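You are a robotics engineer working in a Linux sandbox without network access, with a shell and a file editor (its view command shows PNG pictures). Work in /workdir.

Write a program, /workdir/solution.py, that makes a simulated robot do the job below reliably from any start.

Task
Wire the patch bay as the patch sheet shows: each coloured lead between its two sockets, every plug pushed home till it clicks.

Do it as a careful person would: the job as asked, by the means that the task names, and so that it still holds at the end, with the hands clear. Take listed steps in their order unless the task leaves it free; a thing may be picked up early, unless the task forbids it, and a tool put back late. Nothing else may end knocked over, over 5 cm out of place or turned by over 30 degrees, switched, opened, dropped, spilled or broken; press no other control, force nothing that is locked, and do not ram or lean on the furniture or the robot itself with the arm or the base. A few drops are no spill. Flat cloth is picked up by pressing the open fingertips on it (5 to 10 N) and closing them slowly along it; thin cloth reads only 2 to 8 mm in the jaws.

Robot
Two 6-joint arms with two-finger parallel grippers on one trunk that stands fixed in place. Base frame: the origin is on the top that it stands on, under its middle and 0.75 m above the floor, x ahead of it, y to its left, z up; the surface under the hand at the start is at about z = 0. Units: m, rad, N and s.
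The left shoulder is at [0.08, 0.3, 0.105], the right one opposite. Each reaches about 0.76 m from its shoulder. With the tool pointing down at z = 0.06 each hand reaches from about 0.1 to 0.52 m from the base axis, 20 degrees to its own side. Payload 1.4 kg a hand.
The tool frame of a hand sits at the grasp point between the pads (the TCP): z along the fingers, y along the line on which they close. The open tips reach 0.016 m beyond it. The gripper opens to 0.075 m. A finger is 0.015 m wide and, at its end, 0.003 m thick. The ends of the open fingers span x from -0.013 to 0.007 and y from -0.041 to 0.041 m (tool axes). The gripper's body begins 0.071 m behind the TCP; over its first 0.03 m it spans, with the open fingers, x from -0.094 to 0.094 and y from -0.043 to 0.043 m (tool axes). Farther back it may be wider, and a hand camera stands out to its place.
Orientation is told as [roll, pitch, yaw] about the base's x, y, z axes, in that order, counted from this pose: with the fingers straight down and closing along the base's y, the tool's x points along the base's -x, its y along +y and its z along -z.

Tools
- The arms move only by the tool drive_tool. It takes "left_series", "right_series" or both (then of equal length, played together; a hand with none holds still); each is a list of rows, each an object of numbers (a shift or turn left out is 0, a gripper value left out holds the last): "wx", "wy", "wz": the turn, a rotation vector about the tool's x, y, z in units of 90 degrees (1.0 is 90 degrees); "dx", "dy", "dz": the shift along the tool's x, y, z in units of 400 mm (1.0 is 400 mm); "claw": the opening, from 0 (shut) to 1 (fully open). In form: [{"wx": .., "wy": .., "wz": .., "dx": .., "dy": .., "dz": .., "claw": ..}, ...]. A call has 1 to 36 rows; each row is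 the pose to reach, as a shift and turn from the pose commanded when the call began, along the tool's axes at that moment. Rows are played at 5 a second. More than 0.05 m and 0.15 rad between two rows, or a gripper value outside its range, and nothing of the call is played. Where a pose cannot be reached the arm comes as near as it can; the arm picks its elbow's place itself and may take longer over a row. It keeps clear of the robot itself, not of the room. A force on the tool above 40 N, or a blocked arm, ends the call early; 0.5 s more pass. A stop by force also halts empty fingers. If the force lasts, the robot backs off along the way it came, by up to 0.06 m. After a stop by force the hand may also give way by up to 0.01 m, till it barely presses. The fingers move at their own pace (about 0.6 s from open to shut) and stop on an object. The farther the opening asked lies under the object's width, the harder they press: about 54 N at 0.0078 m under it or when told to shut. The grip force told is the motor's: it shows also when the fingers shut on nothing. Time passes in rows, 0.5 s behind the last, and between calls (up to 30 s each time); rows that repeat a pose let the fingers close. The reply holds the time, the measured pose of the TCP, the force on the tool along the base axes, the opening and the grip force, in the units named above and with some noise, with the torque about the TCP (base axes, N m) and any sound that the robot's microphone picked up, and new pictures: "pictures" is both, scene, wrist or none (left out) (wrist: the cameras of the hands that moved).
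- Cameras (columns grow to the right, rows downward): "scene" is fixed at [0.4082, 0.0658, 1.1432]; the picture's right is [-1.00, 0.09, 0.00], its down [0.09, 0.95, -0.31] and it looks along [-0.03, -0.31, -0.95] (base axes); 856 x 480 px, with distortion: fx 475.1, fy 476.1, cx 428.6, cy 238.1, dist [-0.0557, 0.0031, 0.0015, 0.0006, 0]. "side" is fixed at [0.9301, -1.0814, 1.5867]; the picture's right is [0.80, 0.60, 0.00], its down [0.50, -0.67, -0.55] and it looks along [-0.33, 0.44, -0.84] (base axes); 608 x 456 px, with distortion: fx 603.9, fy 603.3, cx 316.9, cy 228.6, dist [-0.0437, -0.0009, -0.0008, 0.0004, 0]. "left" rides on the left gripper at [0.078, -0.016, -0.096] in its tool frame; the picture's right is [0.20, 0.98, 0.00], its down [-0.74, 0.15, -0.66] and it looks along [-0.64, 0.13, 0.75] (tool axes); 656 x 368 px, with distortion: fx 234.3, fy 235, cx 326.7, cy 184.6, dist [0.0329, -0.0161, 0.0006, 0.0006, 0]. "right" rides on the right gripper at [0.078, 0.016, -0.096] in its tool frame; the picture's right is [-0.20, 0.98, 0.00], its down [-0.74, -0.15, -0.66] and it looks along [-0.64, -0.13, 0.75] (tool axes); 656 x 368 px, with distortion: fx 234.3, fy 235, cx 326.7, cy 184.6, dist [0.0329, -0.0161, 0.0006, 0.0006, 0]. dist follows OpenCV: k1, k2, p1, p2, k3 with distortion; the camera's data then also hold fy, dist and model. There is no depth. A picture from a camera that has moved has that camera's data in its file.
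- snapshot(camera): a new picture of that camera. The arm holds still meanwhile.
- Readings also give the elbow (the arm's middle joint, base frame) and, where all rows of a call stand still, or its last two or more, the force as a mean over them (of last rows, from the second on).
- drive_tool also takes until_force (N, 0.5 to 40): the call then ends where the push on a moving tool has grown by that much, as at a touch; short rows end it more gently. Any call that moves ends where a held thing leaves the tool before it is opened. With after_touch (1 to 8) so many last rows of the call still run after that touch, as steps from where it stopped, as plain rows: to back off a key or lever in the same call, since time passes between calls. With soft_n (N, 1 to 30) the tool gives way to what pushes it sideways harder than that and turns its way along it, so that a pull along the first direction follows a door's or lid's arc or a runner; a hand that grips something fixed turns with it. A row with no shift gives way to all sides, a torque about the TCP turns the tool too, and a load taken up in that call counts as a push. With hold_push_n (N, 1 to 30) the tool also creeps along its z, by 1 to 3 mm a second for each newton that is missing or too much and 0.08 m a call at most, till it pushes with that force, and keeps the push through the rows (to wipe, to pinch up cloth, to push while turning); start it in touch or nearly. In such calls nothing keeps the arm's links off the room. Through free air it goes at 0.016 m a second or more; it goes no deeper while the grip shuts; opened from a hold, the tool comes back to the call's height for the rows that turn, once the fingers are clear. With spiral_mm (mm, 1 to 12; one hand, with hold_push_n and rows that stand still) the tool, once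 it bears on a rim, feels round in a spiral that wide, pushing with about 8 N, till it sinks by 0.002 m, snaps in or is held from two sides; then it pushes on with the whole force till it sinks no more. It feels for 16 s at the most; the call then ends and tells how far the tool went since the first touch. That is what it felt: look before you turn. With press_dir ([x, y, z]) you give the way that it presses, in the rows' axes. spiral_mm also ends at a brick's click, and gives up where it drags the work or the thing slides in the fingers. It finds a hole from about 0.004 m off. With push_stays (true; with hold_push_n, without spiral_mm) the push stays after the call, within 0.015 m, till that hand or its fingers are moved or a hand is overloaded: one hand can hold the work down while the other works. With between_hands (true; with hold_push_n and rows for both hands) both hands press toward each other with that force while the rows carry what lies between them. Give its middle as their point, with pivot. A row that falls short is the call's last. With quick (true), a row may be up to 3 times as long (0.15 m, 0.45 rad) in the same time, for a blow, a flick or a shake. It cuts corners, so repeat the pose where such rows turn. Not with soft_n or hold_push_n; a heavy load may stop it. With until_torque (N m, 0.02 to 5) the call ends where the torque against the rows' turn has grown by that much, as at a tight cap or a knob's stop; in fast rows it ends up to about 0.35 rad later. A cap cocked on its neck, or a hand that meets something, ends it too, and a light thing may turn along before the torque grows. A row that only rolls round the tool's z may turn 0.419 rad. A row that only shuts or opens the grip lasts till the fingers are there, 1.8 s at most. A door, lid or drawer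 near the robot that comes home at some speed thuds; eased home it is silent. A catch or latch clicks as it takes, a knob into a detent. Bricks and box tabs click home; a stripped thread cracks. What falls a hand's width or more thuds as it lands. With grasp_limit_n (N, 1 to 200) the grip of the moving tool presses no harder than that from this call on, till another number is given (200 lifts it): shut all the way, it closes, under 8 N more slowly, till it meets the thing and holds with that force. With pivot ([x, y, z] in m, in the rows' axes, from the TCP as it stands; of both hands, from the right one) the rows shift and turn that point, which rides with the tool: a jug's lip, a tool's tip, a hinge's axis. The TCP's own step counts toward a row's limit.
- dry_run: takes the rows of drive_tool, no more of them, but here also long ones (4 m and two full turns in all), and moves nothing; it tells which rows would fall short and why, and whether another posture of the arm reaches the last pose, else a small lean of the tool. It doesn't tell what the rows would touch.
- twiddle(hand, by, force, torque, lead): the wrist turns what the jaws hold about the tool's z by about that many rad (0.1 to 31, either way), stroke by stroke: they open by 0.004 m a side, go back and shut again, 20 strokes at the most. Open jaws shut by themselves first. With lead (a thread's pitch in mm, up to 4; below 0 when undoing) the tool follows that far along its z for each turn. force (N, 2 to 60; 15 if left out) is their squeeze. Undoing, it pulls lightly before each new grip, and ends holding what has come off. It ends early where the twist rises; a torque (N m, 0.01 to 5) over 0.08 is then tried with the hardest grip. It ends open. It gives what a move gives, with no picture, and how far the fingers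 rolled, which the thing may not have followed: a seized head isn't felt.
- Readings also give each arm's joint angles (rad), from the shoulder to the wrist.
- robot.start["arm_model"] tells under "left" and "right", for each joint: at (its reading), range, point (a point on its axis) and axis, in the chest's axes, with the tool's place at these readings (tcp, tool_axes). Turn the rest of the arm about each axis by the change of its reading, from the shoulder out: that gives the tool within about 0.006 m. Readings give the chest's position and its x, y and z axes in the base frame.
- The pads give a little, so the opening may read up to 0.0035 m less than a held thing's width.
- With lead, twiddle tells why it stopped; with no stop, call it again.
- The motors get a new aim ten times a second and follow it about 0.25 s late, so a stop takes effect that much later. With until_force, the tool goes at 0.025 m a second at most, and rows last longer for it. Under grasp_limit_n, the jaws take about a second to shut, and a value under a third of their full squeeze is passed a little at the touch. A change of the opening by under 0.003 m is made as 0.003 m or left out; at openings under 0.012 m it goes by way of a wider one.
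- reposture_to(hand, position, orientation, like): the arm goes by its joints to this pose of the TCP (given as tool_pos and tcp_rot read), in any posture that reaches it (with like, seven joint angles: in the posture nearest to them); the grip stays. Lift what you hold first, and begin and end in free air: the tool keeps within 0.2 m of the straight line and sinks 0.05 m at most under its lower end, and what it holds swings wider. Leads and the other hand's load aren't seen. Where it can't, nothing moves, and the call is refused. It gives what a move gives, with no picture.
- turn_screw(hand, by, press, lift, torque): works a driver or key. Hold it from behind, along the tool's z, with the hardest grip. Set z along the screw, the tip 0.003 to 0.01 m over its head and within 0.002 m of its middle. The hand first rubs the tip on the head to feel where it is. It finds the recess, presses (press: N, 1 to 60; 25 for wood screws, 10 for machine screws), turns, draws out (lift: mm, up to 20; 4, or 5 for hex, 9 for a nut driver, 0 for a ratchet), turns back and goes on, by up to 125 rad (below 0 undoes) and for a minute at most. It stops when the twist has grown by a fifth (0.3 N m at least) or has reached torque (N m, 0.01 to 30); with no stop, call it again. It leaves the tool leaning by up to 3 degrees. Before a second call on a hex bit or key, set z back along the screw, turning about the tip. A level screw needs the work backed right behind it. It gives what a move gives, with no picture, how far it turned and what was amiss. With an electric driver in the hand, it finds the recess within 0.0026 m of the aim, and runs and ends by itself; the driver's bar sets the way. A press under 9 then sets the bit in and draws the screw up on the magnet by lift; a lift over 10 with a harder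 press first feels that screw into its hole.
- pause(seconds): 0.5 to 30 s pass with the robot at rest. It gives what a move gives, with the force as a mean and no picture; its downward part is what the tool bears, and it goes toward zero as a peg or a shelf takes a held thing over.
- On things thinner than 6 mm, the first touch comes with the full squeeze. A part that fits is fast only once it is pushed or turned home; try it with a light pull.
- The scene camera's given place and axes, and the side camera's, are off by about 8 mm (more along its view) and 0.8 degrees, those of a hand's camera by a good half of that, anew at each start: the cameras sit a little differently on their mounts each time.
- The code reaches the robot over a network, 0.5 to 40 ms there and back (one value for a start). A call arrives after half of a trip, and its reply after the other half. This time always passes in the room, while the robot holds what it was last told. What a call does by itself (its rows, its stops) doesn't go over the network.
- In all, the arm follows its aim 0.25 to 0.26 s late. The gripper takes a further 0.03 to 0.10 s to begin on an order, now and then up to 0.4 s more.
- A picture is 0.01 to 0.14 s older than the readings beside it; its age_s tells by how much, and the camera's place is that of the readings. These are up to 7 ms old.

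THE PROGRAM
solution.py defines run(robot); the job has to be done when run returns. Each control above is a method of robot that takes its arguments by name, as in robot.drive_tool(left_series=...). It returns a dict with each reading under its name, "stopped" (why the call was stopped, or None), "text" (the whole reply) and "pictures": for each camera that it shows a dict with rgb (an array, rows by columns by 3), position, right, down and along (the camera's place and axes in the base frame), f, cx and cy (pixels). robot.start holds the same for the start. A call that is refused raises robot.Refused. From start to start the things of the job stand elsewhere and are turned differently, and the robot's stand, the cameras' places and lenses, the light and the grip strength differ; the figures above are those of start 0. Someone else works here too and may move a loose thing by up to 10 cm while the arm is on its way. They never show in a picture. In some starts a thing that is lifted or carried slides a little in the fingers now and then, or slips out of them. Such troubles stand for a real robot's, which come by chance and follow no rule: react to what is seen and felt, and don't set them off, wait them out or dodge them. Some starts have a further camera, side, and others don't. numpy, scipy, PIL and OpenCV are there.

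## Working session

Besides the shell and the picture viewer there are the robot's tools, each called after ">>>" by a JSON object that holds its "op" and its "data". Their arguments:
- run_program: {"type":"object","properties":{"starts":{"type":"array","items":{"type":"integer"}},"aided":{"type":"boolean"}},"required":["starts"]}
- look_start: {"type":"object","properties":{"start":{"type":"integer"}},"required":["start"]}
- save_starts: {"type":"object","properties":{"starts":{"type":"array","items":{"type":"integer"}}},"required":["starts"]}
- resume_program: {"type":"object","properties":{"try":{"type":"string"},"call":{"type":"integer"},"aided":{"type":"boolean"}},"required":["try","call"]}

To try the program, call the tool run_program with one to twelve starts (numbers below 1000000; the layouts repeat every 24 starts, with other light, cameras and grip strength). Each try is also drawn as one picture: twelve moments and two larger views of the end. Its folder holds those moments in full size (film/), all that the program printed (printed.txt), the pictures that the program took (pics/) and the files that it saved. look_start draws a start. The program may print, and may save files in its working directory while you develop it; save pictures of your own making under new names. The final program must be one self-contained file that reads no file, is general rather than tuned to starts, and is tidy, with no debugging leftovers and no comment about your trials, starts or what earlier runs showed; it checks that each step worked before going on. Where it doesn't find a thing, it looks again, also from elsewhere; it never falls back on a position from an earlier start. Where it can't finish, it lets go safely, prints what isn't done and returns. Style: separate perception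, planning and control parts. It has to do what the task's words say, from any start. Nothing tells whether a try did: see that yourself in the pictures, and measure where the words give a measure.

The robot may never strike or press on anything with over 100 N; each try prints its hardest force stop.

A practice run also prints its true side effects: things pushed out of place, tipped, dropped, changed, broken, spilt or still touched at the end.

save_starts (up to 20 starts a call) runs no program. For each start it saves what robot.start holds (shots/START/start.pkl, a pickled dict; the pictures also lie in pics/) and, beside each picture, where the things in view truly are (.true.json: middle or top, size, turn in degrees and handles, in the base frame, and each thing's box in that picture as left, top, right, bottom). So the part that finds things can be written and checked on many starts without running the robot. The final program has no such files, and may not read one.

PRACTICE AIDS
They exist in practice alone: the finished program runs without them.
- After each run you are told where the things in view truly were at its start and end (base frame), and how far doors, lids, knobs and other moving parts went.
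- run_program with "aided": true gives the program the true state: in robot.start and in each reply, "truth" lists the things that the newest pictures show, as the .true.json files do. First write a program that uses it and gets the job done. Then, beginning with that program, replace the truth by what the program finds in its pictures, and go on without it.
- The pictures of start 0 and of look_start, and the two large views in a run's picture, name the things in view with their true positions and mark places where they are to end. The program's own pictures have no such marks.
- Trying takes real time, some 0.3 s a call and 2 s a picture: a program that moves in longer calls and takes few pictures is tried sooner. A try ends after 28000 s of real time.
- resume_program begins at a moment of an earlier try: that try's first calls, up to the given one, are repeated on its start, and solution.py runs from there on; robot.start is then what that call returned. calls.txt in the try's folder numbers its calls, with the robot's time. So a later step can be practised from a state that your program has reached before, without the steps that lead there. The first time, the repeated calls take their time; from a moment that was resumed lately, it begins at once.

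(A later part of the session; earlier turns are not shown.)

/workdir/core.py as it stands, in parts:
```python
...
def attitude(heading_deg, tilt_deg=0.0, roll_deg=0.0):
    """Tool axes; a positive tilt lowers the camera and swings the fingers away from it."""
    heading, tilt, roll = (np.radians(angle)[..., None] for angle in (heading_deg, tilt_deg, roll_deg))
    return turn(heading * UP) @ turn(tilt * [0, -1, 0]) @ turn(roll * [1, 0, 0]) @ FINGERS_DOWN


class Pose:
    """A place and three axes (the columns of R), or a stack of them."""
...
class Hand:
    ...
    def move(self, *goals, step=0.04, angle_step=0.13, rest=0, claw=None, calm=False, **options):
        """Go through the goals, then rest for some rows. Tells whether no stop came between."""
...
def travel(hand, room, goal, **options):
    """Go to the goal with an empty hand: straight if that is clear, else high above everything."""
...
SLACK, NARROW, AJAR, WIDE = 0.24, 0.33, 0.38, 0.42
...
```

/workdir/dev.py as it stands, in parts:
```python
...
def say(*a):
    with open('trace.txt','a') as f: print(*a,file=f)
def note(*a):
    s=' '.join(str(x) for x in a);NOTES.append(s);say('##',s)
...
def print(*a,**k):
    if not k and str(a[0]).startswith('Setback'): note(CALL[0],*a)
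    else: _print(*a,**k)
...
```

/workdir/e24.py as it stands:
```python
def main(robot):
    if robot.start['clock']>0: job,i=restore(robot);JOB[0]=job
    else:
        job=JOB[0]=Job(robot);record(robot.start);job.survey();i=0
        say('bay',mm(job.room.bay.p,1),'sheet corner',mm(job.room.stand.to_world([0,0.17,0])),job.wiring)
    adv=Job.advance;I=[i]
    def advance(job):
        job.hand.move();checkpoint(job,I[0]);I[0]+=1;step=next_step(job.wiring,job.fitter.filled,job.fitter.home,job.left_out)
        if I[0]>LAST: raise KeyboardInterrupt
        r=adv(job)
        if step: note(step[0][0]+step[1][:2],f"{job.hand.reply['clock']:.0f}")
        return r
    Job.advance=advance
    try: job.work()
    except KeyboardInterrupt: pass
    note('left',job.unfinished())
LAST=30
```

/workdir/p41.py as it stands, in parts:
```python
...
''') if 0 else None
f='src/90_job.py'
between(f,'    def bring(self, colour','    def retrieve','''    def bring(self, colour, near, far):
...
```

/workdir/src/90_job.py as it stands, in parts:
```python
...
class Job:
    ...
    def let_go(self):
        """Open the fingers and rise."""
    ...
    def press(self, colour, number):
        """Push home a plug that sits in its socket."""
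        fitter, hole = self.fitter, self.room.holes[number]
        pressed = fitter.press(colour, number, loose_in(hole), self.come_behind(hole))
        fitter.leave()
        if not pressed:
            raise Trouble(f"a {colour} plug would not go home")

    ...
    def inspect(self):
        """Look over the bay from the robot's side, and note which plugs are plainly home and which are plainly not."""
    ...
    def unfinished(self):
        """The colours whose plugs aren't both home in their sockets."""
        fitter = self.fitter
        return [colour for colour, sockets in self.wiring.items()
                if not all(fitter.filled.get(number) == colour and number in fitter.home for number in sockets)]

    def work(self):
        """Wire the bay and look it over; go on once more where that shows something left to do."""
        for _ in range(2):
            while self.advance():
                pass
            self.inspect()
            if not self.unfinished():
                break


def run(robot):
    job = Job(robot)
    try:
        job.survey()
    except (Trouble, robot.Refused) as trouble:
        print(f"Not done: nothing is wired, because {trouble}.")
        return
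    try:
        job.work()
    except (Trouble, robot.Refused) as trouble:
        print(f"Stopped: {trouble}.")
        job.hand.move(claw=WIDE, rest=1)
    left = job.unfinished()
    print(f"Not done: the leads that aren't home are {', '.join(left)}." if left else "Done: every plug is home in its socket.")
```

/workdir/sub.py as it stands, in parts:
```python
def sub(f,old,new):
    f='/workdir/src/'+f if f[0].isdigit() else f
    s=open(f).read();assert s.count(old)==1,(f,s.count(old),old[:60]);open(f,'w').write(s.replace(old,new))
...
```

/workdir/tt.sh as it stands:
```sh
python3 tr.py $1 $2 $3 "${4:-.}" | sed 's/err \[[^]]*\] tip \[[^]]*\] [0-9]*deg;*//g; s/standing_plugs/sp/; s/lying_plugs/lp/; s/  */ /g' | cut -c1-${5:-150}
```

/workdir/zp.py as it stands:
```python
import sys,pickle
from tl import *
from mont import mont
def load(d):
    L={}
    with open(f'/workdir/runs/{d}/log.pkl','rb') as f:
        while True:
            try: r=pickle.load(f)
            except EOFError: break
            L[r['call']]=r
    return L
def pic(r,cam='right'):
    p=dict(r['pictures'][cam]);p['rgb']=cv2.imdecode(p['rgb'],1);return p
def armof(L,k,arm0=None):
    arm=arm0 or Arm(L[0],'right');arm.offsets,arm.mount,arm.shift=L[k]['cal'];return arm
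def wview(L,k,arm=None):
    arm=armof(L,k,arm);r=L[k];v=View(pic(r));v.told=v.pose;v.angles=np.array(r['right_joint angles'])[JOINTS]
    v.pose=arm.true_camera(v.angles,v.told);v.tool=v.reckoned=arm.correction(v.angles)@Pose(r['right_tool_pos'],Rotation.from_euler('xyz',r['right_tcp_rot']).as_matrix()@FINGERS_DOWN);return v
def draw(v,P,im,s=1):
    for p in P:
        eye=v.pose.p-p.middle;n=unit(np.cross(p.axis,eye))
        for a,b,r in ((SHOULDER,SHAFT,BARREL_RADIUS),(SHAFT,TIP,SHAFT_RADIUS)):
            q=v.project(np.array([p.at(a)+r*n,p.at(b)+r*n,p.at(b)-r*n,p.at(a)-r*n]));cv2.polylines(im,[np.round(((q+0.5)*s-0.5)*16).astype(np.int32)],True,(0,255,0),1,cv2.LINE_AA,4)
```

```bash
cd /workdir && cat src/30_plugs.py
```

```text
# =============================================================================
# Perception: plugs
# =============================================================================

# Places along a plug, counted from its middle toward its tip, and its radii.
BOOT_END, BOOT, SHOULDER, BARREL, COLLAR, SHAFT, TIP = -0.0385, -0.0345, -0.0277, -0.0125, 0.0026, 0.0086, 0.0385
RINGS = (0.0231, 0.0291)
BARREL_RADIUS, SHAFT_RADIUS = 0.0072, 0.0032
PLUG_SPACING = 0.048

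# Hue as an angle in the plane (log red/green, log green/blue), its spread, and the least chroma.
HUES = {"yellow": (80, 20, 0.5), "orange": (47, 17, 0.7), "purple": (-56, 25, 0.3), "blue": (-132, 25, 0.3), "white": None}


class Plug:
    """A plug's middle and the direction of its tip, or a stack of them."""

    def __init__(self, middle, axis, score=0.0):
        self.middle, self.axis, self.score = np.asarray(middle, float), unit(axis), score
        self.doubt = 0.0

    @staticmethod
    def through(point, place, axis):
        """The plug whose given place along it lies at the point."""
        return Plug(point - place * unit(axis), axis)

    def at(self, place):
        return self.middle + place * self.axis

    @property
    def tip(self):
        return self.at(TIP)

    @property
    def lean(self):
        return np.degrees(np.arccos(np.clip(-self.axis[..., 2], -1, 1)))

    def gaps(self, points, start=BOOT_END):
        """How far points are from the plug's axis between the given place and its tip."""
        along = np.clip((points - self.middle) @ self.axis, start, TIP)
        return norm(points - self.at(along[..., None]))

    def moved(self, pose):
        return Plug(pose.to_world(self.middle), self.axis @ pose.R.T, self.score)


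def loose_in(hole):
    """A plug that sits in the hole short of home."""
    return Plug.through(hole - 0.017 * UP, TIP, -UP)


def colour_match(logs, colour):
    """From 0 to 1, how well logarithms of (red, green, blue) fit the colour's name."""
    u, v = logs[..., 0] - logs[..., 1], logs[..., 1] - logs[..., 2]
    chroma = np.hypot(u, v)
    if not HUES.get(colour):
        lit = ramp(logs[..., 1], 3.0, 4.2) if colour == "white" else 1.0
        return lit * ramp(np.hypot(u - 0.04, v - 0.04), 0.45, 0.22)
    hue, spread, least = HUES[colour]
    off = (np.degrees(np.arctan2(v, u)) - hue + 180) % 360 - 180
    return ramp(chroma, 0.5 * least, 1.3 * least) * ramp(abs(off), 1.2 * spread, 0.6 * spread)


def channels_of(view, colour):
    """Brightness, two chroma channels and the match with the colour, as one image."""
    if colour not in view.channels:
        logs = cv2.GaussianBlur(view.logs, (0, 0), 0.8)
        image = np.dstack([cv2.GaussianBlur(view.grey, (0, 0), 0.5), logs[..., 0] - logs[..., 1],
                           logs[..., 1] - logs[..., 2], colour_match(logs, colour)])
        view.channels[colour] = image.astype(np.float32)
    return view.channels[colour]


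def probe_table():
    """Groups of points on a plug as a camera sees it.

    A point is (along, aside, toward the camera) in metres, then (along, aside) in steps of about a pixel.
    """
    def front(place, radius, angle, step=0):
        return place, radius * np.sin(angle), radius * np.cos(angle), step, 0

    def flanks(places, radius):
        return [[(place, side * radius, 0, 0, side * step) for place in places for side in (-1, 1)] for step in (-1, 1)]

    def across(place, radius, angles):
        return [[front(place, radius, angle, step) for angle in angles] for step in (-1, 1)]

    barrel = np.linspace(SHOULDER + 0.004, COLLAR - 0.003, 4)
    return {
        "skin": [[front(place, BARREL_RADIUS, angle) for place in barrel] for angle in (-0.6, 0, 0.6)],
        "barrel flanks": flanks(barrel, BARREL_RADIUS),
        "collar flanks": flanks([(COLLAR + SHAFT) / 2], BARREL_RADIUS),
        "shaft flanks": flanks([0.014, 0.020, 0.0263], SHAFT_RADIUS),
        "boot flanks": flanks([-0.033], 0.004),
        "shoulder": across(SHOULDER, BARREL_RADIUS, (-0.4, 0, 0.4)),
        "collar": across(COLLAR, BARREL_RADIUS, (-0.6, 0, 0.6)),
        "collar end": across(SHAFT, BARREL_RADIUS, (-0.9, 0.9)),
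        "boot": [[front(-0.034, 0.004, angle) for angle in (-0.3, 0.3)]],
        "cable": [[front(place, 0.0025, 0) for place in (-0.043, -0.049)]],
        "rings": [[front(place + shift, SHAFT_RADIUS, angle) for place in RINGS for angle in (-0.4, 0.4)]
                  for shift in (-0.0024, 0, 0.0024)],
        "beside": [[(place, side * 0.011, 0, 0, side) for place in barrel[1:3] for side in (-1, 1)]],
    }


PROBES = {name: np.array(points, float) for name, points in probe_table().items()}


def plug_evidence(view, colour, plugs, blur=0.0, shaft=1.0):
    """From about 0 to 1 for each of the plugs: how well the view shows it. A blur forgives that much error."""
    eye = view.pose.p - plugs.middle
    aside = unit(np.cross(plugs.axis, eye))
    axes = np.stack([plugs.axis, aside, np.cross(aside, plugs.axis)], 1)
    pixel = norm(eye) / view.focal[0]
    step = np.maximum(pixel, blur)
    table = np.concatenate([points.reshape(-1, 5) for points in PROBES.values()])
    own = table[:, :3] + step[:, None, None] * np.pad(table[:, 3:], ((0, 0), (0, 1)))
    values = view.sample(channels_of(view, colour), plugs.middle[:, None] + own @ axes)
    ends = np.cumsum([points[..., 0].size for points in PROBES.values()])[:-1]
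    seen = {name: part.reshape((len(step),) + points.shape[:2] + (4,))
            for (name, points), part in zip(PROBES.items(), np.split(values, ends, axis=1))}

    def soft(x, scale=0.35):
        return x / (abs(x) + scale)

    def edge(name):
        jump = seen[name][:, 0] - seen[name][:, 1]
        return soft(norm(jump[..., :3] * [1, 0.7, 0.7])).mean(axis=1)

    def mean(name, channel):
        return seen[name][..., channel].mean(axis=(1, 2))

    skin, rings = seen["skin"], seen["rings"][..., 0]
    tint = mean("skin", 3)
    rough = soft(norm(np.diff(skin[..., :3], axis=2)), 0.6).mean(axis=(1, 2))
    shoulder = soft(np.diff(seen["shoulder"][..., 0], axis=1)).mean(axis=(1, 2))
    boot = soft(skin[:, 1, :, 0].mean(axis=1) - mean("boot", 0))
    ring = soft(np.minimum(rings[:, 0], rings[:, 2]) - rings[:, 1], 0.2).mean(axis=1)
    score = (2.5 * edge("barrel flanks") + 0.7 * edge("collar flanks") + 0.4 * edge("boot flanks") + shoulder + 0.7 * boot
             + edge("collar") + 0.6 * edge("collar end") - 2.0 * rough + 2.0 * tint + 0.5 * mean("cable", 3)
             + shaft * (1.2 * edge("shaft flanks") + 1.5 * ring * ramp(step, 0.0016, 0.0008)))
    if HUES.get(colour):
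        score -= 0.7 * mean("beside", 3) + 0.7 * seen["collar"][:, 1, :, 3].mean(axis=1)
    inside = (skin[..., 0] > 0).all(axis=(1, 2))
    return inside * score * (0.4 + 0.6 * ramp(tint, 0.0, 0.4)) / (6.0 + 1.2 * shaft)


def best_plug(judge, build, seeds, spread, rounds=7, starts=4, count=150):
    """Climb from the best seeds to the parameters whose plug the judge likes most.

    build makes plugs of parameters; judge(plugs, blur) scores them; spread is how far apart the seeds are.
    """
    random = np.random.default_rng(0)
    scores = np.concatenate([judge(build(seeds[i:i + 2000]), 0.002) for i in range(0, len(seeds), 2000)])
    chosen = []
    for index in np.argsort(-scores)[:200]:
        if len(chosen) < starts and all(np.abs((seeds[index] - other) / spread).max() > 2 for other in chosen):
            chosen.append(seeds[index])
    found = []
    for centre in chosen:
        shape = np.diag(np.square(spread))
        for blur in np.geomspace(0.0015, 0.0002, rounds):
            tries = np.vstack([centre, random.multivariate_normal(centre, shape, count)])
            elite = tries[np.argsort(-judge(build(tries), blur))[:count // 8]]
            shape = 0.25 * shape + 0.9 * np.cov(elite.T)
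            centre = elite[:count // 20].mean(axis=0)
        plugs = build(centre[None])
        found.append(Plug(plugs.middle[0], plugs.axis[0], float(judge(plugs, 0.0)[0])))
    return sorted(found, key=lambda plug: -plug.score)


def judge_in(views, colour, shaft=1.0):
    return lambda plugs, blur: np.mean([plug_evidence(view, colour, plugs, blur, shaft) for view in views], axis=0) - plugs.doubt


def grid_of(*axes):
    return np.stack(np.meshgrid(*axes, indexing="ij"), -1).reshape(-1, len(axes))


def cable_evidence(view, colour, lines):
    """From 0 to 1: how well the view shows a cable along the best of the lines, which are rows of points."""
    across = unit(np.cross(np.gradient(lines, axis=-2), lines - view.pose.p))
    middle, left, right = (view.sample(channels_of(view, colour), lines + shift * across) for shift in (0.0, -0.0055, 0.0055))
    if HUES[colour]:
        hue, _, least = HUES[colour]
        weights, tint = np.array([0, np.cos(np.radians(hue)), np.sin(np.radians(hue)), 0]) / least, 1.0
    else:
        weights, tint = np.array([1.4, 0, 0, 0]), middle[..., 3]
    ridge = tint * ramp(middle @ weights - np.maximum(left @ weights, right @ weights), 0.05, 0.5)
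    return np.where(view.sample(view.open, lines) > 0.5, ridge, 0.4).mean(axis=-1).max()


def trailing_cables(plug):
    """Lines along which the cable may leave a lying plug."""
    aside, skew, bend = grid_of([-0.002, 0.0, 0.002], np.arange(-0.24, 0.25, 0.06), np.arange(-12, 12.1, 1.5)).T[..., None]
    run = np.arange(0.005, 0.06, 0.005)
    off = aside + skew * run + bend * run ** 2
    return plug.at(BOOT_END - run[:, None]) + off[..., None] * np.cross(plug.axis, UP) - 0.003 * UP


def hanging_side(view, colour, held):
    """To which side of the upright plug in the jaws its cable hangs down: 1 left, -1 right, 0 if that isn't plain."""
    drop = np.arange(0.0, 0.055, 0.005)[:, None]
    top = held.moved(view.tool).at(COLLAR)
    aside, slant = grid_of(np.arange(0.018, 0.1, 0.0015), np.arange(-0.4, 0.41, 0.05)).T[..., None, None]
    left, right = (cable_evidence(view, colour, top - drop * UP + side * (aside + slant * drop) * view.tool.R[:, 1]) for side in (1, -1))
    return int(np.sign(left - right)) if abs(left - right) > 0.3 else 0


def lying_plugs(view, colour, centre, reach, cable_weight=0.3):
    """Plugs that lie flat on the table within reach (x, y) of the centre; the best first."""
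    places = grid_of(*[np.arange(at - half, at + half, 0.004) for at, half in zip(centre, reach)], [BARREL_RADIUS])
    ring = np.column_stack([np.cos(np.arange(8) * np.pi / 4), np.sin(np.arange(8) * np.pi / 4), np.zeros(8)])
    blob = view.sample(channels_of(view, colour), places[:, None] + 0.003 * ring[::2]).mean(axis=1)
    likely = blob[:, 3] * view.sample(view.open, places)
    if not HUES[colour]:
        around = np.sort(view.sample(view.grey, places[:, None] + 0.016 * ring), axis=1)[:, 4]
        likely *= ramp(blob[:, 0], 3.5, 5.6) * ramp(blob[:, 0] - around, 0.1, 0.8)
    chosen = np.argsort(-likely)[:600]
    chosen = chosen[likely[chosen] > 0.15]
    if not len(chosen):
        return []
    seeds = np.array([[x, y, angle] for x, y, _ in places[chosen] for angle in np.radians(np.arange(0, 360, 15))])

    def build(x):
        axis = np.column_stack([np.cos(x[:, 2]), np.sin(x[:, 2]), np.zeros(len(x))])
        return Plug.through(np.column_stack([x[:, :2], np.full(len(x), BARREL_RADIUS)]), BARREL, axis)
    judge, spread = judge_in([view], colour), np.array([0.003, 0.003, 0.15])
    plugs = best_plug(judge, build, seeds, spread, starts=6)
    flips = [np.append(plug.at(BARREL)[:2], np.arctan2(-plug.axis[1], -plug.axis[0])) for plug in distinct(plugs)[:3]]
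    plugs += [best_plug(judge, build, flip[None], spread)[0] for flip in flips]
    for plug in plugs:
        plug.score += cable_weight * (cable_evidence(view, colour, trailing_cables(plug)) - 0.9)
    return distinct([plug for plug in plugs if view.sample(view.open, plug.at(BARREL)) > 0.5])


def distinct(plugs, apart=0.012):
    """The best of the plugs in each place, the best of all first."""
    kept = []
    for plug in sorted(plugs, key=lambda plug: -plug.score):
        if all(norm(plug.at(BARREL) - other.at(BARREL)) > apart for other in kept):
            kept.append(plug)
    return kept


def held_plug(views, colour, guess, spread):
    """The plug in the jaws, in the tool's frame, from views in which it sat the same way."""
    def build(x):
        pitch = np.arctan2(guess.axis[0], guess.axis[2]) + x[:, 3]
        axis = np.column_stack([np.sin(pitch), x[:, 4], np.cos(pitch)])
        facing = np.column_stack([np.cos(pitch), np.zeros(len(x)), -np.sin(pitch)])
        plugs = Plug(guess.middle * [1, 0, 1] + x[:, :1] * axis + x[:, 1:2] * facing + x[:, 2:3] * [0, 1, 0], axis)
        plugs.doubt = 0.008 * np.sum(np.square(x / doubt), axis=1)
        return plugs

    def judge(plugs, blur):
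        return np.mean([plug_evidence(view, colour, plugs.moved(view.tool), blur) for view in views], axis=0) - plugs.doubt
    colour = colour if HUES[colour] else "grey"
    doubt = np.array([3 * spread, spread, 0.002, 15 * spread, 0.03])
    seeds = np.random.default_rng(0).normal(size=(1200, 5)) * doubt
    return best_plug(judge, build, seeds, np.array([0.002, 0.002, 0.001, 0.04, 0.02]), rounds=10, starts=2)[0]


def standing_plugs(view, colour, near, reach, holes, most_lean=27):
    """Plugs whose tips rest on the bay, or loosely in one of the holes, within reach of a point; the best first."""
    def build(x):
        lean = np.maximum(norm(x[:, 3:]), 1e-6)[:, None]
        plugs = Plug.through(near * [1, 1, 0] + x[:, :3] + BAY_HEIGHT * UP, TIP, np.column_stack([x[:, 3:] * np.sin(lean) / lean, -np.cos(lean)]))
        in_hole = norm(plugs.tip[:, None, :2] - holes[:, :2]).min(axis=1, initial=1.0) < 0.005
        rise = x[:, 2] - SHAFT_RADIUS * (1 - np.cos(lean[:, 0]))
        plugs.doubt = 0.02 * np.square((rise - np.where(in_hole, np.clip(rise, -0.01, 0.0), 0.0)) / 0.002)
        return plugs
    most = np.radians(most_lean)
    count = int(np.clip(1.2e8 * (reach * most) ** 2, 2000, 300000))
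    seeds = np.random.default_rng(0).uniform([-reach, -reach, -0.002, -most, -most], [reach, reach, 0.002, most, most], (count, 5))
    seeds = seeds[norm(seeds[:, 3:]) < most + 0.15]
    image, plugs = channels_of(view, colour), build(seeds)
    skin, boot = (view.sample(image, np.stack([plugs.at(place) for place in places])).mean(axis=0) for places in ((-0.021, -0.004), (BOOT,)))
    seeds = seeds[np.argsort(-skin[:, 3] - 0.5 * ramp(skin[:, 0] - boot[:, 0], -0.3, 1.0))[:20000]]
    sunk = [np.append((hole - near)[:2], [-0.009, *lean]) for hole in holes if norm((hole - near)[:2]) < 1.4 * reach
            for lean in grid_of([-0.1, 0.0, 0.1], [-0.1, 0.0, 0.1])]
    seeds = np.vstack([seeds, *sunk])
    return distinct(best_plug(judge_in([view], colour), build, seeds, np.array([0.004, 0.004, 0.002, 0.08, 0.08]), rounds=10))


def seated_plug(views, colour, hole):
    """The plug that sits in a socket, loosely or all the way home."""
    def build(x):
        plugs = Plug.through(hole + x[:, :3] * [1, 1, 0], SHAFT + abs(x[:, 2:3]), np.column_stack([x[:, 3:], -np.ones(len(x))]))
        wobble = np.interp(abs(x[:, 2]), [0.012, 0.018], [0.03, 0.12])
        plugs.doubt = 0.02 * (np.square(norm(x[:, :2]) / 0.002) + np.square(norm(x[:, 3:]) / wobble) + np.maximum(abs(x[:, 2]) / 0.022, 1) ** 8 - 1)
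        return plugs
    seeds = np.random.default_rng(0).uniform([-0.002, -0.002, 0, -0.12, -0.12], [0.002, 0.002, 0.022, 0.12, 0.12], (900, 5))
    return best_plug(judge_in(views, colour, 0.0), build, seeds, np.array([0.001, 0.001, 0.003, 0.04, 0.04]), starts=2)[0]
```

```bash
cd /workdir && cat src/75_scout.py; cat pv.py; cat build.py; grep -n CHECKPOINT runs/043_start2407/trace.txt runs/043_start2419/trace.txt runs/043_start2422/trace.txt | sed 's/runs.043_start//; s/trace.txt//' | tr '\n' ' '
```

```text
# =============================================================================
# Control: getting about and looking round
# =============================================================================

TRAVEL_HEIGHT = 0.26


def overhead(room, pose):
    """The place, heading and tilt of a pose high over the given one. The heading does not wrap within the wrist's range."""
    heading, _ = stance_of(pose)
    place = pose.to_world(PAD) * [1, 1, 0] + TRAVEL_HEIGHT * UP
    bearing = heading_of(place - room.shoulder)
    tries = grid_of(np.arange(0.0, 0.2, 0.02), np.arange(-40.0, 61.0, 5.0))
    costs = 500 * tries[:, 0] + abs(tries[:, 1] - 20 * np.cos(np.radians(heading - bearing)))
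    best = room.best_of(tool_at(PAD, place + tries[:, :1] * ahead(bearing), heading, tries[:, 1]), costs / 20, 0.02, 0.05)
    return np.append(best.to_world(PAD), [bearing + wrapped(heading - bearing), stance_of(best)[1]])


def travel(hand, room, goal, **options):
    """Go to the goal with an empty hand: straight if that is clear, else high above everything."""
    start = hand.aim
    line = Pose.stack([start] + interpolate(start, [goal], 0.02, 0.1))
    gaps = room.clearance(line, 0.04, ARCH_TOP - BAY_HEIGHT)
    way = []
    if gaps.min() < np.clip(min(gaps[0], gaps[-1]) - 0.002, 0.0, 0.015) or start.gap_to(goal)[1] > 1.2:
        stations = np.linspace(overhead(room, start), overhead(room, goal), 5)
        stations[1:-1, 0] = np.maximum(stations[1:-1, 0], room.bay.p[0] - 0.02)
        way = list(tool_at(PAD, stations[:, :3], stations[:, 3], stations[:, 4]))
    return hand.move(*way, goal, **options)


class Scout:
    """Finds the bay, the sheet and the leads, and calibrates the arm on the way."""

    # Places of the tool (from the bay's middle, on the table), headings, tilts and rolls.
    BAY_LOOKS = ((0.02, 0.0, 0.14, 0, 5, 0), (0.02, -0.07, 0.11, 40, 5, 0), (-0.01, -0.05, 0.09, 0, 20, 15),
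                 (-0.01, 0.05, 0.09, 0, 20, -15), (0.02, 0.07, 0.11, -40, 5, 0), (0.03, 0.0, 0.11, 60, 10, 0),
                 (0.03, 0.0, 0.11, -60, 10, 0), (0.0, 0.0, 0.11, 0, 10, 0))
    # Places of the tool from the foot of the sheet, headings and tilts.
    SHEET_LOOKS = ((0.16, 0.1, 0.18, -100, 30), (0.16, 0.2, 0.18, -80, 20), (0.2, 0.0, 0.2, -105, 25), (0.2, -0.1, 0.2, -115, 20))
    # Places on the table, from the bay's middle, where a lead is looked for when the scene camera doesn't show it.
    TABLE_LOOKS = ((-0.08, 0.2), (-0.08, 0.36), (0.05, 0.42), (0.05, 0.22), (0.04, -0.22), (0.07, -0.36), (-0.06, -0.22), (-0.1, 0.0))

    def __init__(self, robot, hand):
        self.robot, self.hand = robot, hand
        self.scene_fix = Pose(np.zeros(3))
        self.overviews = []

    def scene(self):
        view = View(self.robot.snapshot(camera="scene")["pictures"]["scene"])
        view.pose = self.scene_fix @ view.pose
        return view

    def find_bay(self):
        """The bay's pose in the scene camera's picture, with the hand moved aside if it hides it."""
        hand, shoulder = self.hand, self.hand.arm.points[0]
        guess = Pose([0.3, shoulder[1], BAY_HEIGHT])
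        for aside in (None, 0.3, -0.25):
            if aside is not None:
                hand.move(Pose([0.33, shoulder[1] + aside, 0.2], attitude(0, 15)))
            self.overviews.append(self.scene())
            bay, score = find_plate(self.overviews[-1], guess, 0.25, range(-30, 31, 3))
            if score > 0.45:
                return bay
        raise Trouble("the patch bay was not found")

    def calibrate(self, seen):
        """Look at the sockets from several sides. Gives the bay's true pose."""
        hand, calibration = self.hand, Calibration(self.hand.arm, seen)
        for x, y, z, heading, tilt, roll in self.BAY_LOOKS:
            if len(calibration.sightings) == 5:
                break
            view = hand.look(Pose(calibration.bay.p * [1, 1, 0] + [x, y, z], attitude(heading, tilt, roll)), claw=1)
            sighting = survey_sockets(view, calibration.bay)
            if sighting:
                calibration.add(view, *sighting)
                calibration.fit()
        if len(calibration.sightings) < 3:
            raise Trouble("the sockets could not be made out")
        self.scene_fix = calibration.bay @ seen.inverse()
        for view in self.overviews:
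            view.pose = self.scene_fix @ view.pose
        return calibration.bay

    def read_sheet(self, bay):
        """The pose of the sheet's stand, and the two sockets of each colour."""
        hand, place = self.hand, bay.p * [1, 1, 0]
        hand.move(Pose(place + [0.01, 0.3, 0.16], attitude(45, 20)))
        fits, stand = np.zeros((len(SOCKETS), len(HUES) + 1)), None
        for look in (None,) + self.SHEET_LOOKS:
            guess = stand or Pose(place + [-0.13, -0.25, 0.0])
            if look:
                pose = guess @ Pose(look[:3], attitude(*look[3:]))
                view = hand.look(*[Pose(place + [0.03, 0.0, 0.2], attitude(-30, 20))] * (look == self.SHEET_LOOKS[0]), pose, claw=0)
                blank_out_hand(view, 0.004)
            else:
                view = self.scene()
                self.overviews.append(view)
            seen = survey_card(view, guess, (0.02, 0.025), 0) if stand else survey_card(view, guess, (0.22, 0.45), 40)
            if seen:
                stand, fits = stand or seen, fits + dot_colours(view, seen)
                if wiring_of(fits):
                    return stand, wiring_of(fits)
        raise Trouble("the patch sheet could not be read")

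    def find_lead(self, room, planner, colour, hints=()):
        """The plugs of a lead that lies on the table, from close by, and a map of the other leads."""
        clutter, places = self.spot_lead(room, colour)
        targets = [*hints, *places] + [room.bay.p * [1, 1, 0] + [x, y, 0] for x, y in self.TABLE_LOOKS]
        found, looked = [], []
        while targets and not (len(found) > 1 and found[0].score > 0.82 and found[1].score > 0.8):
            target = targets.pop(0)
            if any(norm(target - place) < 0.035 for place in looked):
                continue
            looked.append(target)
            plugs = self.look_for_plugs(room, planner, colour, target, clutter)
            found = distinct(found + plugs, 0.022)
            targets = [plug.at(GRIP_PLACE) for plug in plugs] + targets
            if found and found[0].score > 0.82:
                place, aside = found[0].at(GRIP_PLACE), np.cross(found[0].axis, UP)
                targets = [plug.at(GRIP_PLACE) for plug in found[1::-1]] + [place + 0.1 * aside, place - 0.1 * aside]
        if not found or found[0].score < 0.82:
            raise Trouble(f"the {colour} lead was not found on the table")
        return [plug for plug in found[:2] if plug.score > 0.75 * found[0].score], clutter

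    def spot_lead(self, room, colour):
        """A map of the other leads, and where the scene camera shows or has shown plugs of this one."""
        views = [self.scene()] + self.overviews[::-1]
        clutter, hints = Clutter(colour, room.bay.p + [0.0, 0.06, 0.0]), []
        for view in views:
            room.blank_out(view)
            plugs = [plug for plug in lying_plugs(view, colour, room.bay.p[:2] + [0, 0.06], (0.19, 0.55))[:2] if plug.score > 0.72]
            places = [plug.at(GRIP_PLACE) for plug in plugs]
            if view is views[0]:
                clutter.update(view, plugs, 3.0)
            if len(plugs) == 2 and norm(places[0] - places[1]) < 0.12 and plugs[1].score > 0.8:
                return clutter, [np.mean(places, axis=0)] + hints
            hints += places
        return clutter, hints

    def look_for_plugs(self, room, planner, colour, target, clutter):
        pose = planner.viewpoint(target, heading_of(target - room.shoulder) / 3)
        if pose is None:
            return []
        travel(self.hand, room, pose, claw=1)
        view = self.hand.look(rest=0)
        room.blank_out(view)
        plugs = lying_plugs(view, colour, target[:2], (0.14, 0.18))
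        plugs = [plug for plug in plugs[:2] if plug.score > max(0.7, 0.75 * plugs[0].score)]
        blank_out_hand(view, self.hand.width)
        clutter.update(view, plugs, 0.3)
        return plugs


# pv.py run:call,call,... [run:call,...]  -> v/a.png, wrist pictures turned upright and brightened
from zp import *
ims=[];lab=[];crop='full' not in sys.argv
for a in sys.argv[1:]:
    if ':' not in a: continue
    d,ks=a.split(':');L=load(d)
    for k in map(int,ks.split(',')):
        while not L.get(k,{}).get('pictures'): k-=1
        r=L[k];cam='right' if 'right' in r['pictures'] else list(r['pictures'])[0]
        im=pic(r,cam)['rgb'][...,::-1]
        if cam=='right':
            im=im[::-1,::-1]
            if crop: im=im[40:,150:550]
        ims.append((255*(im/255.)**0.6).astype(np.uint8));lab.append(f'{d[9:]}:{k}')
cv2.imwrite('v/a.png',mont(ims,min(len(ims),4 if crop else 2),1,lab))
import glob,sys
src=''.join(open(f).read() for f in sorted(glob.glob('/workdir/src/[0-9]*.py')))
open('/workdir/core.py','w').write(src.rstrip()+'\n')
if len(sys.argv)>1:
    open('/workdir/solution.py','w').write((src+''.join(open('/workdir/'+f).read()+'\n' for f in sys.argv[1:] if f!='final')).rstrip()+'\n')
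import ast,builtins
t=ast.parse(open('/workdir/solution.py').read());defs=set(dir(builtins))
for n in ast.walk(t):
    if isinstance(n,ast.Name) and not isinstance(n.ctx,ast.Load): defs.add(n.id)
    elif isinstance(n,(ast.FunctionDef,ast.ClassDef)): defs.add(n.name)
    elif isinstance(n,ast.arg): defs.add(n.arg)
    elif isinstance(n,ast.alias): defs.add((n.asname or n.name).split('.')[0])
    elif isinstance(n,ast.ExceptHandler) and n.name: defs.add(n.name)
print('undefined:',sorted({n.id for n in ast.walk(t) if isinstance(n,ast.Name) and n.id not in defs}))
2407/:16:CHECKPOINT 0 call 11 2407/:109:CHECKPOINT 1 call 62 2407/:207:CHECKPOINT 2 call 115 2407/:315:CHECKPOINT 3 call 177 2407/:506:CHECKPOINT 4 call 283 2407/:713:CHECKPOINT 5 call 401 2407/:1065:CHECKPOINT 6 call 611 2407/:1167:CHECKPOINT 7 call 669 2407/:1186:CHECKPOINT 8 call 682 2407/:1211:CHECKPOINT 9 call 698 2407/:1234:CHECKPOINT 10 call 713 2407/:1287:CHECKPOINT 11 call 734 2419/:16:CHECKPOINT 0 call 11 2419/:106:CHECKPOINT 1 call 54 2419/:134:CHECKPOINT 2 call 67 2419/:162:CHECKPOINT 3 call 80 2422/:16:CHECKPOINT 0 call 11 2422/:165:CHECKPOINT 1 call 95 2422/:211:CHECKPOINT 2 call 128 2422/:256:CHECKPOINT 3 call 160 2422/:314:CHECKPOINT 4 call 199 
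```

```bash
cd /workdir && cp -r src src_043 && python3 - <<'E'
from sub import *
sub('src/90_job.py','''            self.inspect()
            if not self.unfinished():
                break

''','''            self.inspect()
            if not self.unfinished():
                break

    def rest(self):
        """Take the hand well away from the bay and the sheet."""
        travel(self.hand, self.room, Pose(self.room.bay.p * [1, 1, 0] + [0.06, 0.27, 0.22], attitude(0, 10)), claw=1)

''')
sub('src/90_job.py','''        print(f"Stopped: {trouble}.")
        job.hand.move(claw=WIDE, rest=1)
''','''        print(f"Stopped: {trouble}.")
        job.let_go()
    job.rest()
''')
sub('src/90_job.py','f"a {colour} plug would not go home"','f"one of the {colour} plugs would not go home"')
sub('e24.py',"    note('left'","    job.rest();note('left'")
E
cat sub.py; python3 build.py final; sh tt.sh 043_start2422 11 130 . 170
```

```text
def sub(f,old,new):
    f='/workdir/src/'+f if f[0].isdigit() else f
    s=open(f).read();assert s.count(old)==1,(f,s.count(old),old[:60]);open(f,'w').write(s.replace(old,new))
def between(f,a,b,new):
    """replace from the start of a up to (not including) b; b=None: to the end"""
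    f='/workdir/src/'+f if f[0].isdigit() else f
    s=open(f).read();assert s.count(a)==1,(f,s.count(a),a);i=s.index(a);j=len(s) if b is None else s.index(b,i+1);open(f,'w').write(s[:i]+new+s[j:])
undefined: []
11 p=[307 15 150] 45/20/-0 e=[1 -1 1] w=75.0 
CHECKPOINT 0 call 11
 lp blue [158 42 7]/90 0.94 [184 2 7]/90 0.63 T:[181 3 7]/90 [155 44 7]/90
 lp blue [158 42 7]/90 0.98 [184 2 7]/90 0.63 T:[181 3 7]/90 [155 44 7]/90
 lp blue [184 2 7]/90 0.98 [158 42 7]/90 0.97 T:[181 3 7]/90 [155 44 7]/90
13 take.find_lead p=[220 37 100] 15/-10/-0 e=[2 -2 -0] w=75.0 
14 take.find_lead p=[220 38 101] 15/-10/0 e=[2 -1 1] w=75.0 
 lp blue [180 3 7]/90 1.01 [156 43 7]/90 0.98 T:[181 3 7]/90 [155 44 7]/90
 < find_lead ((P([180.4 3.4 7.2] [-0.84 -0.54 0. ] 1.01), P([155.6 43.3 7.2] [-0.82 -0.58 0. ] 0.98)), )
 grasp G([193 11 7] -0.015 0.0 23/-32)
15 take.pinch p=[194 13 68] 24/-21/0 e=[1 2 1] w=28.7 
16 take.pinch p=[193 10 29] 23/-28/-0 e=[-0 -1 -0] w=28.7 
 lp blue [182 3 7]/90 0.93 T:[181 3 7]/90 [155 44 7]/90
 grasp G([195 11 7] -0.015 0.0 22/-32)
17 take.pinch p=[196 11 7] 22/-32/-0 e=[-0 -1 2] w=28.7 
18 take.pinch p=[195 11 7] 22/-32/-0 e=[-0 -1 2] w=12.6 
 < pinch P([8.6 -0.0 19.9] [0.85 -0. 0.53] 0.00)
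19 stand_up.drag p=[235 -41 8] 10/-32/-0 e=[-0 1 -1] w=12.6 
 < drag True
20 stand_up.swivel p=[234 -42 8] 10/-33/-1 e=[-1 0 -1] w=17.7 
21 stand_up.swivel p=[235 -41 11] 10/-33/0 e=[-0 0 1] w=17.7 
 lp blue [218 -46 7]/90 0.88 T:[217 -46 7]/90 [209 27 7]/90
22 stand_up.swivel p=[233 -43 6] 10/-34/-0 e=[0 -0 1] w=17.7 
23 stand_up.swivel p=[233 -43 6] 10/-34/-0 e=[0 -0 1] w=12.6 
 < swivel P([8.4 -0.0 20.3] [0.83 -0. 0.56] 0.00)
24 take.stand_up p=[221 -54 81] 30/55/-1 e=[1 -1 -3] w=12.6 
 held th=58 [11.6 -1.1 19.3] 0.91 tip [217.3 -57.8 25.1] lean 2.5 n 0 fix [0.0 0.0 0.0] T:[217 -56 62]/3 [237 -8 20]/60
 < stand_up P([11.6 -1.1 19.3] [0.84 0.01 0.53] 0.91)
25 bring.take p=[219 -54 388] 31/57/-1 e=[0 -1 -2] w=12.6 
 hanging 1 T:[208 -50 369]/3 [234 -23 311]/18 [45 20 78]
 < take (P([11.6 -1.1 19.3] [0.84 0.01 0.53] 0.91), 1)
26 set_in.land p=[279 -384 389] -44/57/0 e=[0 0 -1] w=12.6 
27 set_in.land p=[277 -385 134] -43/57/-0 e=[-1 -1 -1] w=12.6 
28 set_in.land p=[271 -397 111] -44/57/-0 e=[-1 1 -1] w=12.6 
 held th=56 [11.8 -0.3 18.6] 1.00 tip [267.1 -396.2 56.4] lean 1.2 n 3 fix [-1.1 -0.7 0.5] T:[268 -396 95]/1 [301 -405 82]/20
 sp blue [301 -405 81]/21 1.16 [284 -411 82]/26 0.70 T:[268 -396 95]/1 [301 -405 82]/20
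 < find_standing P([301.2 -405.1 80.9] [-0.34 -0.11 -0.93] 1.16)
29 set_in.land p=[298 -379 197] -43/56/-0 e=[-0 -0 -4] w=12.6 
30 set_in.land p=[296 -379 133] -43/56/-1 e=[-1 1 -2] w=12.6 
31 set_in.land p=[272 -398 112] -44/56/-0 e=[-0 0 -0] w=12.6 
 held th=57 [11.6 -0.1 18.5] 1.03 tip [267.1 -395.5 57.2] lean 1.5 n 3 fix [-1.2 0.1 0.4] T:[269 -397 96]/2 [315 -399 83]/9
 sp blue [313 -399 83]/8 1.23 T:[269 -397 96]/2 [315 -399 83]/9
 < find_standing P([313.5 -399.1 83.2] [-0.12 -0.08 -0.99] 1.23)
 < land (P([11.6 -0.1 18.5] [0.84 -0.01 0.54] 1.03), P([313.5 -399.1 83.2] [-0.12 -0.08 -0.99] 1.23))
32 seat.align p=[271 -399 107] -44/57/-0 e=[-1 -0 -1] w=12.6 
 held th=57 [11.5 -0.1 19.1] 1.04 tip [267.2 -397.9 51.9] lean 0.9 n 3 fix [-1.2 -1.3 0.2] T:[268 -398 91]/1 [314 -400 83]/8
33 seat.align p=[273 -397 105] -43/57/-1 e=[-1 -0 -0] w=12.6 
 held th=58 [11.4 -0.3 18.9] 1.03 tip [268.4 -396.8 50.4] lean 1.2 n 3 fix [-1.2 -1.2 0.9] T:[270 -397 89]/1 [315 -399 83]/10
34 seat.align p=[274 -397 103] -43/57/-1 e=[-1 -0 0] w=12.6 
 held th=58 [11.4 -0.3 18.9] 1.03 tip [270.5 -396.0 49.9] lean 1.0 n 3 fix [-0.8 -0.5 1.6] T:[272 -396 89]/1 [316 -399 83]/11
 < align (P([11.4 -0.3 18.9] [0.85 -0.01 0.53] 1.03), 0.0049)
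35 seat.push_in p=[274 -397 95] -43/57/-1 e=[4 -2 8] w=12.6 
36 seat.push_in p=[274 -397 89] -43/57/-1 e=[5 -3 10] w=12.6 
37 seat.push_in p=[273 -397 85] -43/57/-1 e=[12 -5 22] w=12.6 
38 seat.push_in p=[272 -398 78] -44/57/-1 e=[19 -8 30] w=12.6 
 < push_in 0.0172
39 set_in.seat p=[273 -398 80] -44/57/-0 e=[1 0 2] w=12.6 
40 set_in.seat p=[273 -398 80] -44/57/-1 e=[1 -0 1] w=24.7 
 seated_plug blue [270 -396 66]/1 1.04 T:[271 -397 66]/1 [317 -397 83]/14
 < seat P([270.0 -396.4 65.5] [-0.01 -0.01 -1. ] 1.04)
41 set_in.back_off p=[251 -380 85] -43/57/-1 e=[-1 -1 -1] w=24.7 
42 take_free.take_upright p=[281 -379 96] -41/48/-4 e=[-14 -0 -7] w=40.8 
 sp blue [315 -396 83]/12 0.92 T:[272 -398 66]/2 [319 -397 82]/16
 sp blue [315 -396 83]/12 0.92 [343 -427 71]/50 0.82 T:[272 -398 66]/2 [319 -397 82]/16
 < find_standing P([315.2 -395.7 83.1] [-0.17 -0.12 -0.98] 0.92)
43 take_free.take_upright p=[301 -402 82] -40/47/-7 e=[-20 -5 -12] w=40.8 
44 take_free.take_upright p=[309 -403 85] -38/45/-11 e=[-32 -13 -21] w=41.1 
45 take_free.take_upright p=[295 -416 88] -36/45/-18 e=[-46 -25 -19] w=4.1 
46 take_free.take_upright p=[312 -402 89] -38/45/-11 e=[-29 -11 -17] w=41.5 
47 take_upright.back_off p=[303 -390 101] -40/48/-10 e=[-19 -21 -12] w=41.5 
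 < take_upright None
48 take_free.take_upright p=[288 -376 104] -44/36/-1 e=[1 -4 2] w=58.5 
 sp blue [314 -383 75]/42 1.04 T:[271 -397 67]/2 [322 -388 74]/28
 < find_standing P([314.0 -383.0 74.7] [-0.67 0.03 -0.74] 1.04)
49 take_free.take_upright p=[284 -371 93] -31/9/-15 e=[-7 -9 3] w=58.7 
 sp blue [321 -389 74]/28 0.99 T:[272 -397 67]/3 [322 -388 74]/28
 sp blue [321 -388 75]/28 1.00 [322 -392 68]/54 0.93 T:[272 -397 67]/3 [322 -388 74]/28
 < find_standing P([320.6 -387.7 74.5] [-0.39 -0.26 -0.88] 1.00)
50 take_free.take_upright p=[307 -397 81] -24/39/-28 e=[-26 -10 -5] w=58.8 
51 take_free.take_upright p=[311 -396 77] -22/35/-33 e=[-46 -19 -12] w=59.2 
52 take_free.take_upright p=[299 -410 87] -19/33/-39 e=[-59 -32 -4] w=12.2 
 < take_upright P([-7.4 0.0 9.5] [0.72 -0. 0.69] 0.00)
53 take_free.draw_out p=[289 -415 90] -18/31/-42 e=[-10 -6 1] w=12.2 
 < take_free P([-7.4 0.0 9.5] [0.72 -0. 0.69] 0.00)
 < set_in (P([-7.4 0.0 9.5] [0.72 -0. 0.69] 0.00), True)
54 bring.finish p=[289 -413 96] -57/48/-9 e=[-18 -16 0] w=12.2 
55 seat.align p=[288 -413 92] -57/48/-9 e=[-19 -16 3] w=12.2 
 held th=46 [21.2 -4.6 26.8] 0.56 tip [276.3 -413.4 25.9] lean 5.2 n 0 fix [-0.0 0.0 0.0] T:[272 -396 67]/3 [290 -428 76]/21
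56 seat.align p=[287 -407 96] -56/44/-12 e=[-46 -23 -17] w=12.2 
 held th=46 [26.4 -2.5 28.8] 0.57 tip [263.9 -405.2 26.4] lean 8.8 n 2 fix [-5.8 -2.9 0.6] T:[272 -396 67]/3 [286 -422 79]/19
57 seat.align p=[288 -406 97] -57/43/-12 e=[-76 -29 -39] w=12.2 
 held th=45 [26.9 -1.5 29.1] 0.61 tip [273.3 -400.1 25.7] lean 7.3 n 0 fix [0.0 -0.0 0.0] T:[272 -396 67]/3 [286 -422 79]/18
58 seat.align p=[279 -411 97] -55/41/-15 e=[0 0 0] w=12.2 stopped in row 6 (right hand): the arm was blocked (hand on something outside); the commanded pose is now the me
 held th=43 [27.5 -1.4 27.9] 0.59 tip [256.7 -406.3 27.1] lean 10.1 n 2 fix [-3.4 -1.4 -0.4] T:[271 -398 67]/1 [279 -423 79]/18
59 seat.align p=[286 -406 104] -58/39/-11 e=[-31 -1 -19] w=12.2 
 held th=40 [26.9 0.6 29.3] 0.52 tip [272.5 -397.7 32.6] lean 5.9 n 0 fix [-0.0 -0.0 0.0] T:[272 -397 67]/3 [284 -418 84]/14
60 seat.align p=[293 -405 107] -60/36/-9 e=[-52 1 -33] w=12.2 
 held th=42 [31.2 1.0 31.3] 0.39 tip [279.0 -389.0 31.9] lean 6.6 n 0 fix [-0.0 0.0 0.0] T:[273 -397 67]/3 [291 -416 87]/11
61 seat.align p=[296 -405 107] -59/37/-10 e=[-70 3 -49] w=12.2 
 held th=42 [35.5 -3.5 32.3] 0.47 tip [276.2 -390.8 29.7] lean 6.5 n 0 fix [0.0 0.0 -0.0] T:[273 -397 67]/3 [293 -417 87]/12
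 < align (P([35.5 -3.5 32.3] [0.67 0.04 0.75] 0.47), -0.0153)
62 seat.push_in p=[296 -404 105] -58/38/-11 e=[-68 -1 -36] w=12.2 
 < push_in 0.0172
63 finish.seat p=[287 -407 105] -57/37/-13 e=[-9 -3 -0] w=12.1 
64 finish.seat p=[292 -405 105] -58/38/-11 e=[-4 -0 0] w=23.0 
 seated_plug blue [310 -396 72]/5 0.09 T:[272 -397 67]/3 [296 -422 56]/34
 < seat P([309.7 -395.8 71.8] [-0.08 -0.03 -1. ] 0.09)
65 finish.withdraw p=[290 -343 151] -66/33/3 e=[8 -0 1] w=25.7 
66 finish.press p=[315 -391 145] -63/15/4 e=[8 5 2] w=28.7 
67 press.take_boot p=[323 -390 115] -63/15/4 e=[11 4 6] w=24.7 
 seated_plug blue [304 -395 71]/6 0.12 T:[272 -398 67]/1 [299 -422 56]/38
68 press.take_boot p=[316 -392 108] -63/15/4 e=[13 5 4] w=24.7 
69 press.take_boot p=[314 -397 108] -63/15/4 e=[13 4 3] w=24.7 
70 press.take_boot p=[311 -396 107] -63/15/3 e=[11 5 2] w=0.0 
71 press.take_boot p=[313 -397 108] -63/15/4 e=[12 4 3] w=25.0 
 seated_plug blue [306 -397 68]/2 0.09 T:[270 -398 67]/2 [298 -423 56]/34
72 press.take_boot p=[313 -396 106] -63/15/4 e=[12 3 4] w=25.0 
73 press.take_boot p=[313 -394 105] -63/15/4 e=[12 3 4] w=25.0 
74 press.take_boot p=[312 -393 103] -63/15/3 e=[11 4 2] w=0.0 
75 press.take_boot p=[312 -393 103] -63/15/3 e=[11 4 2] w=25.0 
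 seated_plug blue [308 -397 54]/1 0.11 T:[270 -398 67]/2 [298 -423 56]/32
76 press.take_boot p=[314 -393 102] -63/16/3 e=[11 5 4] w=25.0 
77 press.take_boot p=[315 -395 99] -63/16/3 e=[12 5 4] w=25.0 
78 press.take_boot p=[314 -394 97] -63/15/3 e=[11 5 2] w=0.0 
79 press.take_boot p=[314 -394 97] -63/15/3 e=[11 6 2] w=25.0 
 < take_boot False
80 press.take_boot p=[321 -390 111] -63/15/3 e=[9 4 2] w=25.0 
 seated_plug blue [308 -397 69]/0 0.13 T:[270 -398 67]/2 [298 -423 56]/33
81 press.take_boot p=[317 -393 110] -63/15/3 e=[12 5 2] w=25.0 
82 press.take_boot p=[313 -396 110] -63/15/3 e=[11 4 2] w=25.0 
83 press.take_boot p=[312 -394 110] -63/15/3 e=[10 5 2] w=0.0 
84 press.take_boot p=[312 -395 110] -63/15/3 e=[10 5 2] w=25.0 
 seated_plug blue [307 -397 68]/1 0.11 T:[270 -398 67]/1 [298 -423 56]/34
85 press.take_boot p=[315 -395 107] -63/15/4 e=[11 4 4] w=25.0 
86 press.take_boot p=[314 -394 104] -63/15/3 e=[12 4 4] w=25.0 
87 press.take_boot p=[313 -393 103] -63/15/3 e=[10 5 3] w=0.0 
88 press.take_boot p=[313 -394 103] -63/15/3 e=[11 4 3] w=25.0 
 seated_plug blue [309 -397 54]/1 0.11 T:[270 -398 67]/1 [298 -423 56]/34
89 press.take_boot p=[315 -394 100] -63/15/3 e=[12 5 4] w=25.0 
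90 press.take_boot p=[315 -395 99] -63/16/3 e=[13 4 4] w=25.0 
91 press.take_boot p=[314 -394 97] -63/15/3 e=[11 5 2] w=0.0 
92 press.take_boot p=[314 -394 97] -63/15/3 e=[11 4 2] w=25.0 
 < take_boot False
93 press.withdraw p=[288 -339 150] -64/33/4 e=[8 4 0] w=25.0 
 < press False
94 finish.leave p=[279 -335 231] -61/33/5 e=[3 -0 2] w=25.0 
95 p=[279 -335 231] -61/33/5 e=[3 0 2] w=25.0 
CHECKPOINT 1 call 95
96 press.come_behind p=[296 -364 221] -65/40/5 e=[5 1 2] w=30.9 
 < come_behind -62.0000
97 press.press p=[314 -392 145] -63/15/3 e=[6 4 1] w=28.1 
98 press.take_boot p=[318 -393 109] -63/15/4 e=[10 4 5] w=25.0 
 seated_plug blue [308 -397 67]/1 0.12 T:[271 -398 67]/1 [299 -422 56]/38
99 press.take_boot p=[311 -395 102] -63/15/4 e=[13 4 3] w=25.0 
100 press.take_boot p=[309 -397 103] -63/15/3 e=[13 5 1] w=25.0 
101 press.take_boot p=[308 -397 103] -63/15/3 e=[12 5 1] w=0.0 
102 press.take_boot p=[308 -397 103] -63/15/3 e=[12 5 1] w=25.0 
 seated_plug blue [310 -396 74]/4 0.10 T:[271 -398 67]/1 [299 -423 56]/33
103 press.take_boot p=[309 -398 101] -63/15/3 e=[11 5 3] w=25.0 
104 press.take_boot p=[308 -398 99] -63/15/3 e=[11 4 3] w=25.0 
105 press.take_boot p=[308 -397 98] -63/15/3 e=[11 5 2] w=0.0 
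106 press.take_boot p=[308 -397 98] -63/15/3 e=[11 5 2] w=25.0 
 seated_plug blue [307 -397 54]/1 0.11 T:[271 -398 67]/1 [299 -423 56]/33
107 press.take_boot p=[310 -397 97] -63/15/4 e=[11 4 5] w=25.0 
108 press.take_boot p=[309 -397 93] -63/15/3 e=[10 4 5] w=25.0 
109 press.take_boot p=[310 -397 92] -63/15/3 e=[11 4 3] w=0.0 
110 press.take_boot p=[309 -396 91] -63/15/3 e=[10 5 2] w=25.0 
 < take_boot False
111 press.take_boot p=[317 -393 106] -63/15/4 e=[9 4 2] w=25.0 
 seated_plug blue [308 -397 67]/1 0.13 T:[271 -398 67]/1 [299 -423 56]/35
112 press.take_boot p=[311 -394 104] -63/15/3 e=[12 5 2] w=25.0 
113 press.take_boot p=[308 -398 105] -63/15/3 e=[11 5 2] w=25.0 
114 press.take_boot p=[308 -398 104] -63/15/3 e=[11 5 1] w=0.0 
115 press.take_boot p=[308 -398 104] -63/15/3 e=[11 5 1] w=25.0 
 seated_plug blue [311 -397 74]/5 0.08 T:[271 -398 67]/1 [299 -423 56]/35
116 press.take_boot p=[308 -397 101] -63/15/3 e=[10 5 3] w=25.0 
117 press.take_boot p=[309 -397 100] -63/15/3 e=[11 4 3] w=25.0 
118 press.take_boot p=[309 -396 99] -63/15/3 e=[11 5 2] w=0.0 
119 press.take_boot p=[309 -396 99] -63/15/3 e=[11 5 2] w=25.0 
 seated_plug blue [307 -397 54]/1 0.12 T:[271 -398 67]/1 [299 -423 56]/35
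120 press.take_boot p=[310 -397 96] -63/15/3 e=[11 5 4] w=25.0 
121 press.take_boot p=[309 -397 92] -63/15/3 e=[11 5 3] w=25.0 
122 press.take_boot p=[309 -397 92] -63/15/3 e=[11 5 2] w=0.0 
123 press.take_boot p=[309 -397 92] -63/15/3 e=[11 5 2] w=25.0 
 < take_boot False
124 press.withdraw p=[287 -340 151] -65/32/4 e=[7 3 0] w=25.0 
 < press False
125 press.leave p=[279 -335 229] -61/33/5 e=[4 -0 1] w=25.0 
126 let_go p=[279 -335 229] -60/33/5 e=[4 -0 1] w=30.9 
127 let_go.let_go p=[279 -335 229] -60/33/5 e=[4 -0 1] w=28.1 
128 p=[279 -335 229] -60/33/5 e=[4 -0 1] w=28.1 
CHECKPOINT 2 call 128
129 press.come_behind p=[295 -363 222] -65/40/5 e=[4 2 3] w=30.9 
 < come_behind -62.0000
130 press.press p=[314 -391 145] -63/15/3 e=[6 6 1] w=28.1 
```

```bash
cd /workdir && python3 pv.py 043_start2422:25,28,31,40,42,48,49,64 && ls runs/043_start2422/film | head -20
```

```text
00_0s.png
01_16s.png
02_29s.png
03_57s.png
04_81s.png
05_105s.png
06_124s.png
07_157s.png
08_199s.png
09_248s.png
10_292s.png
11_344s.png
```

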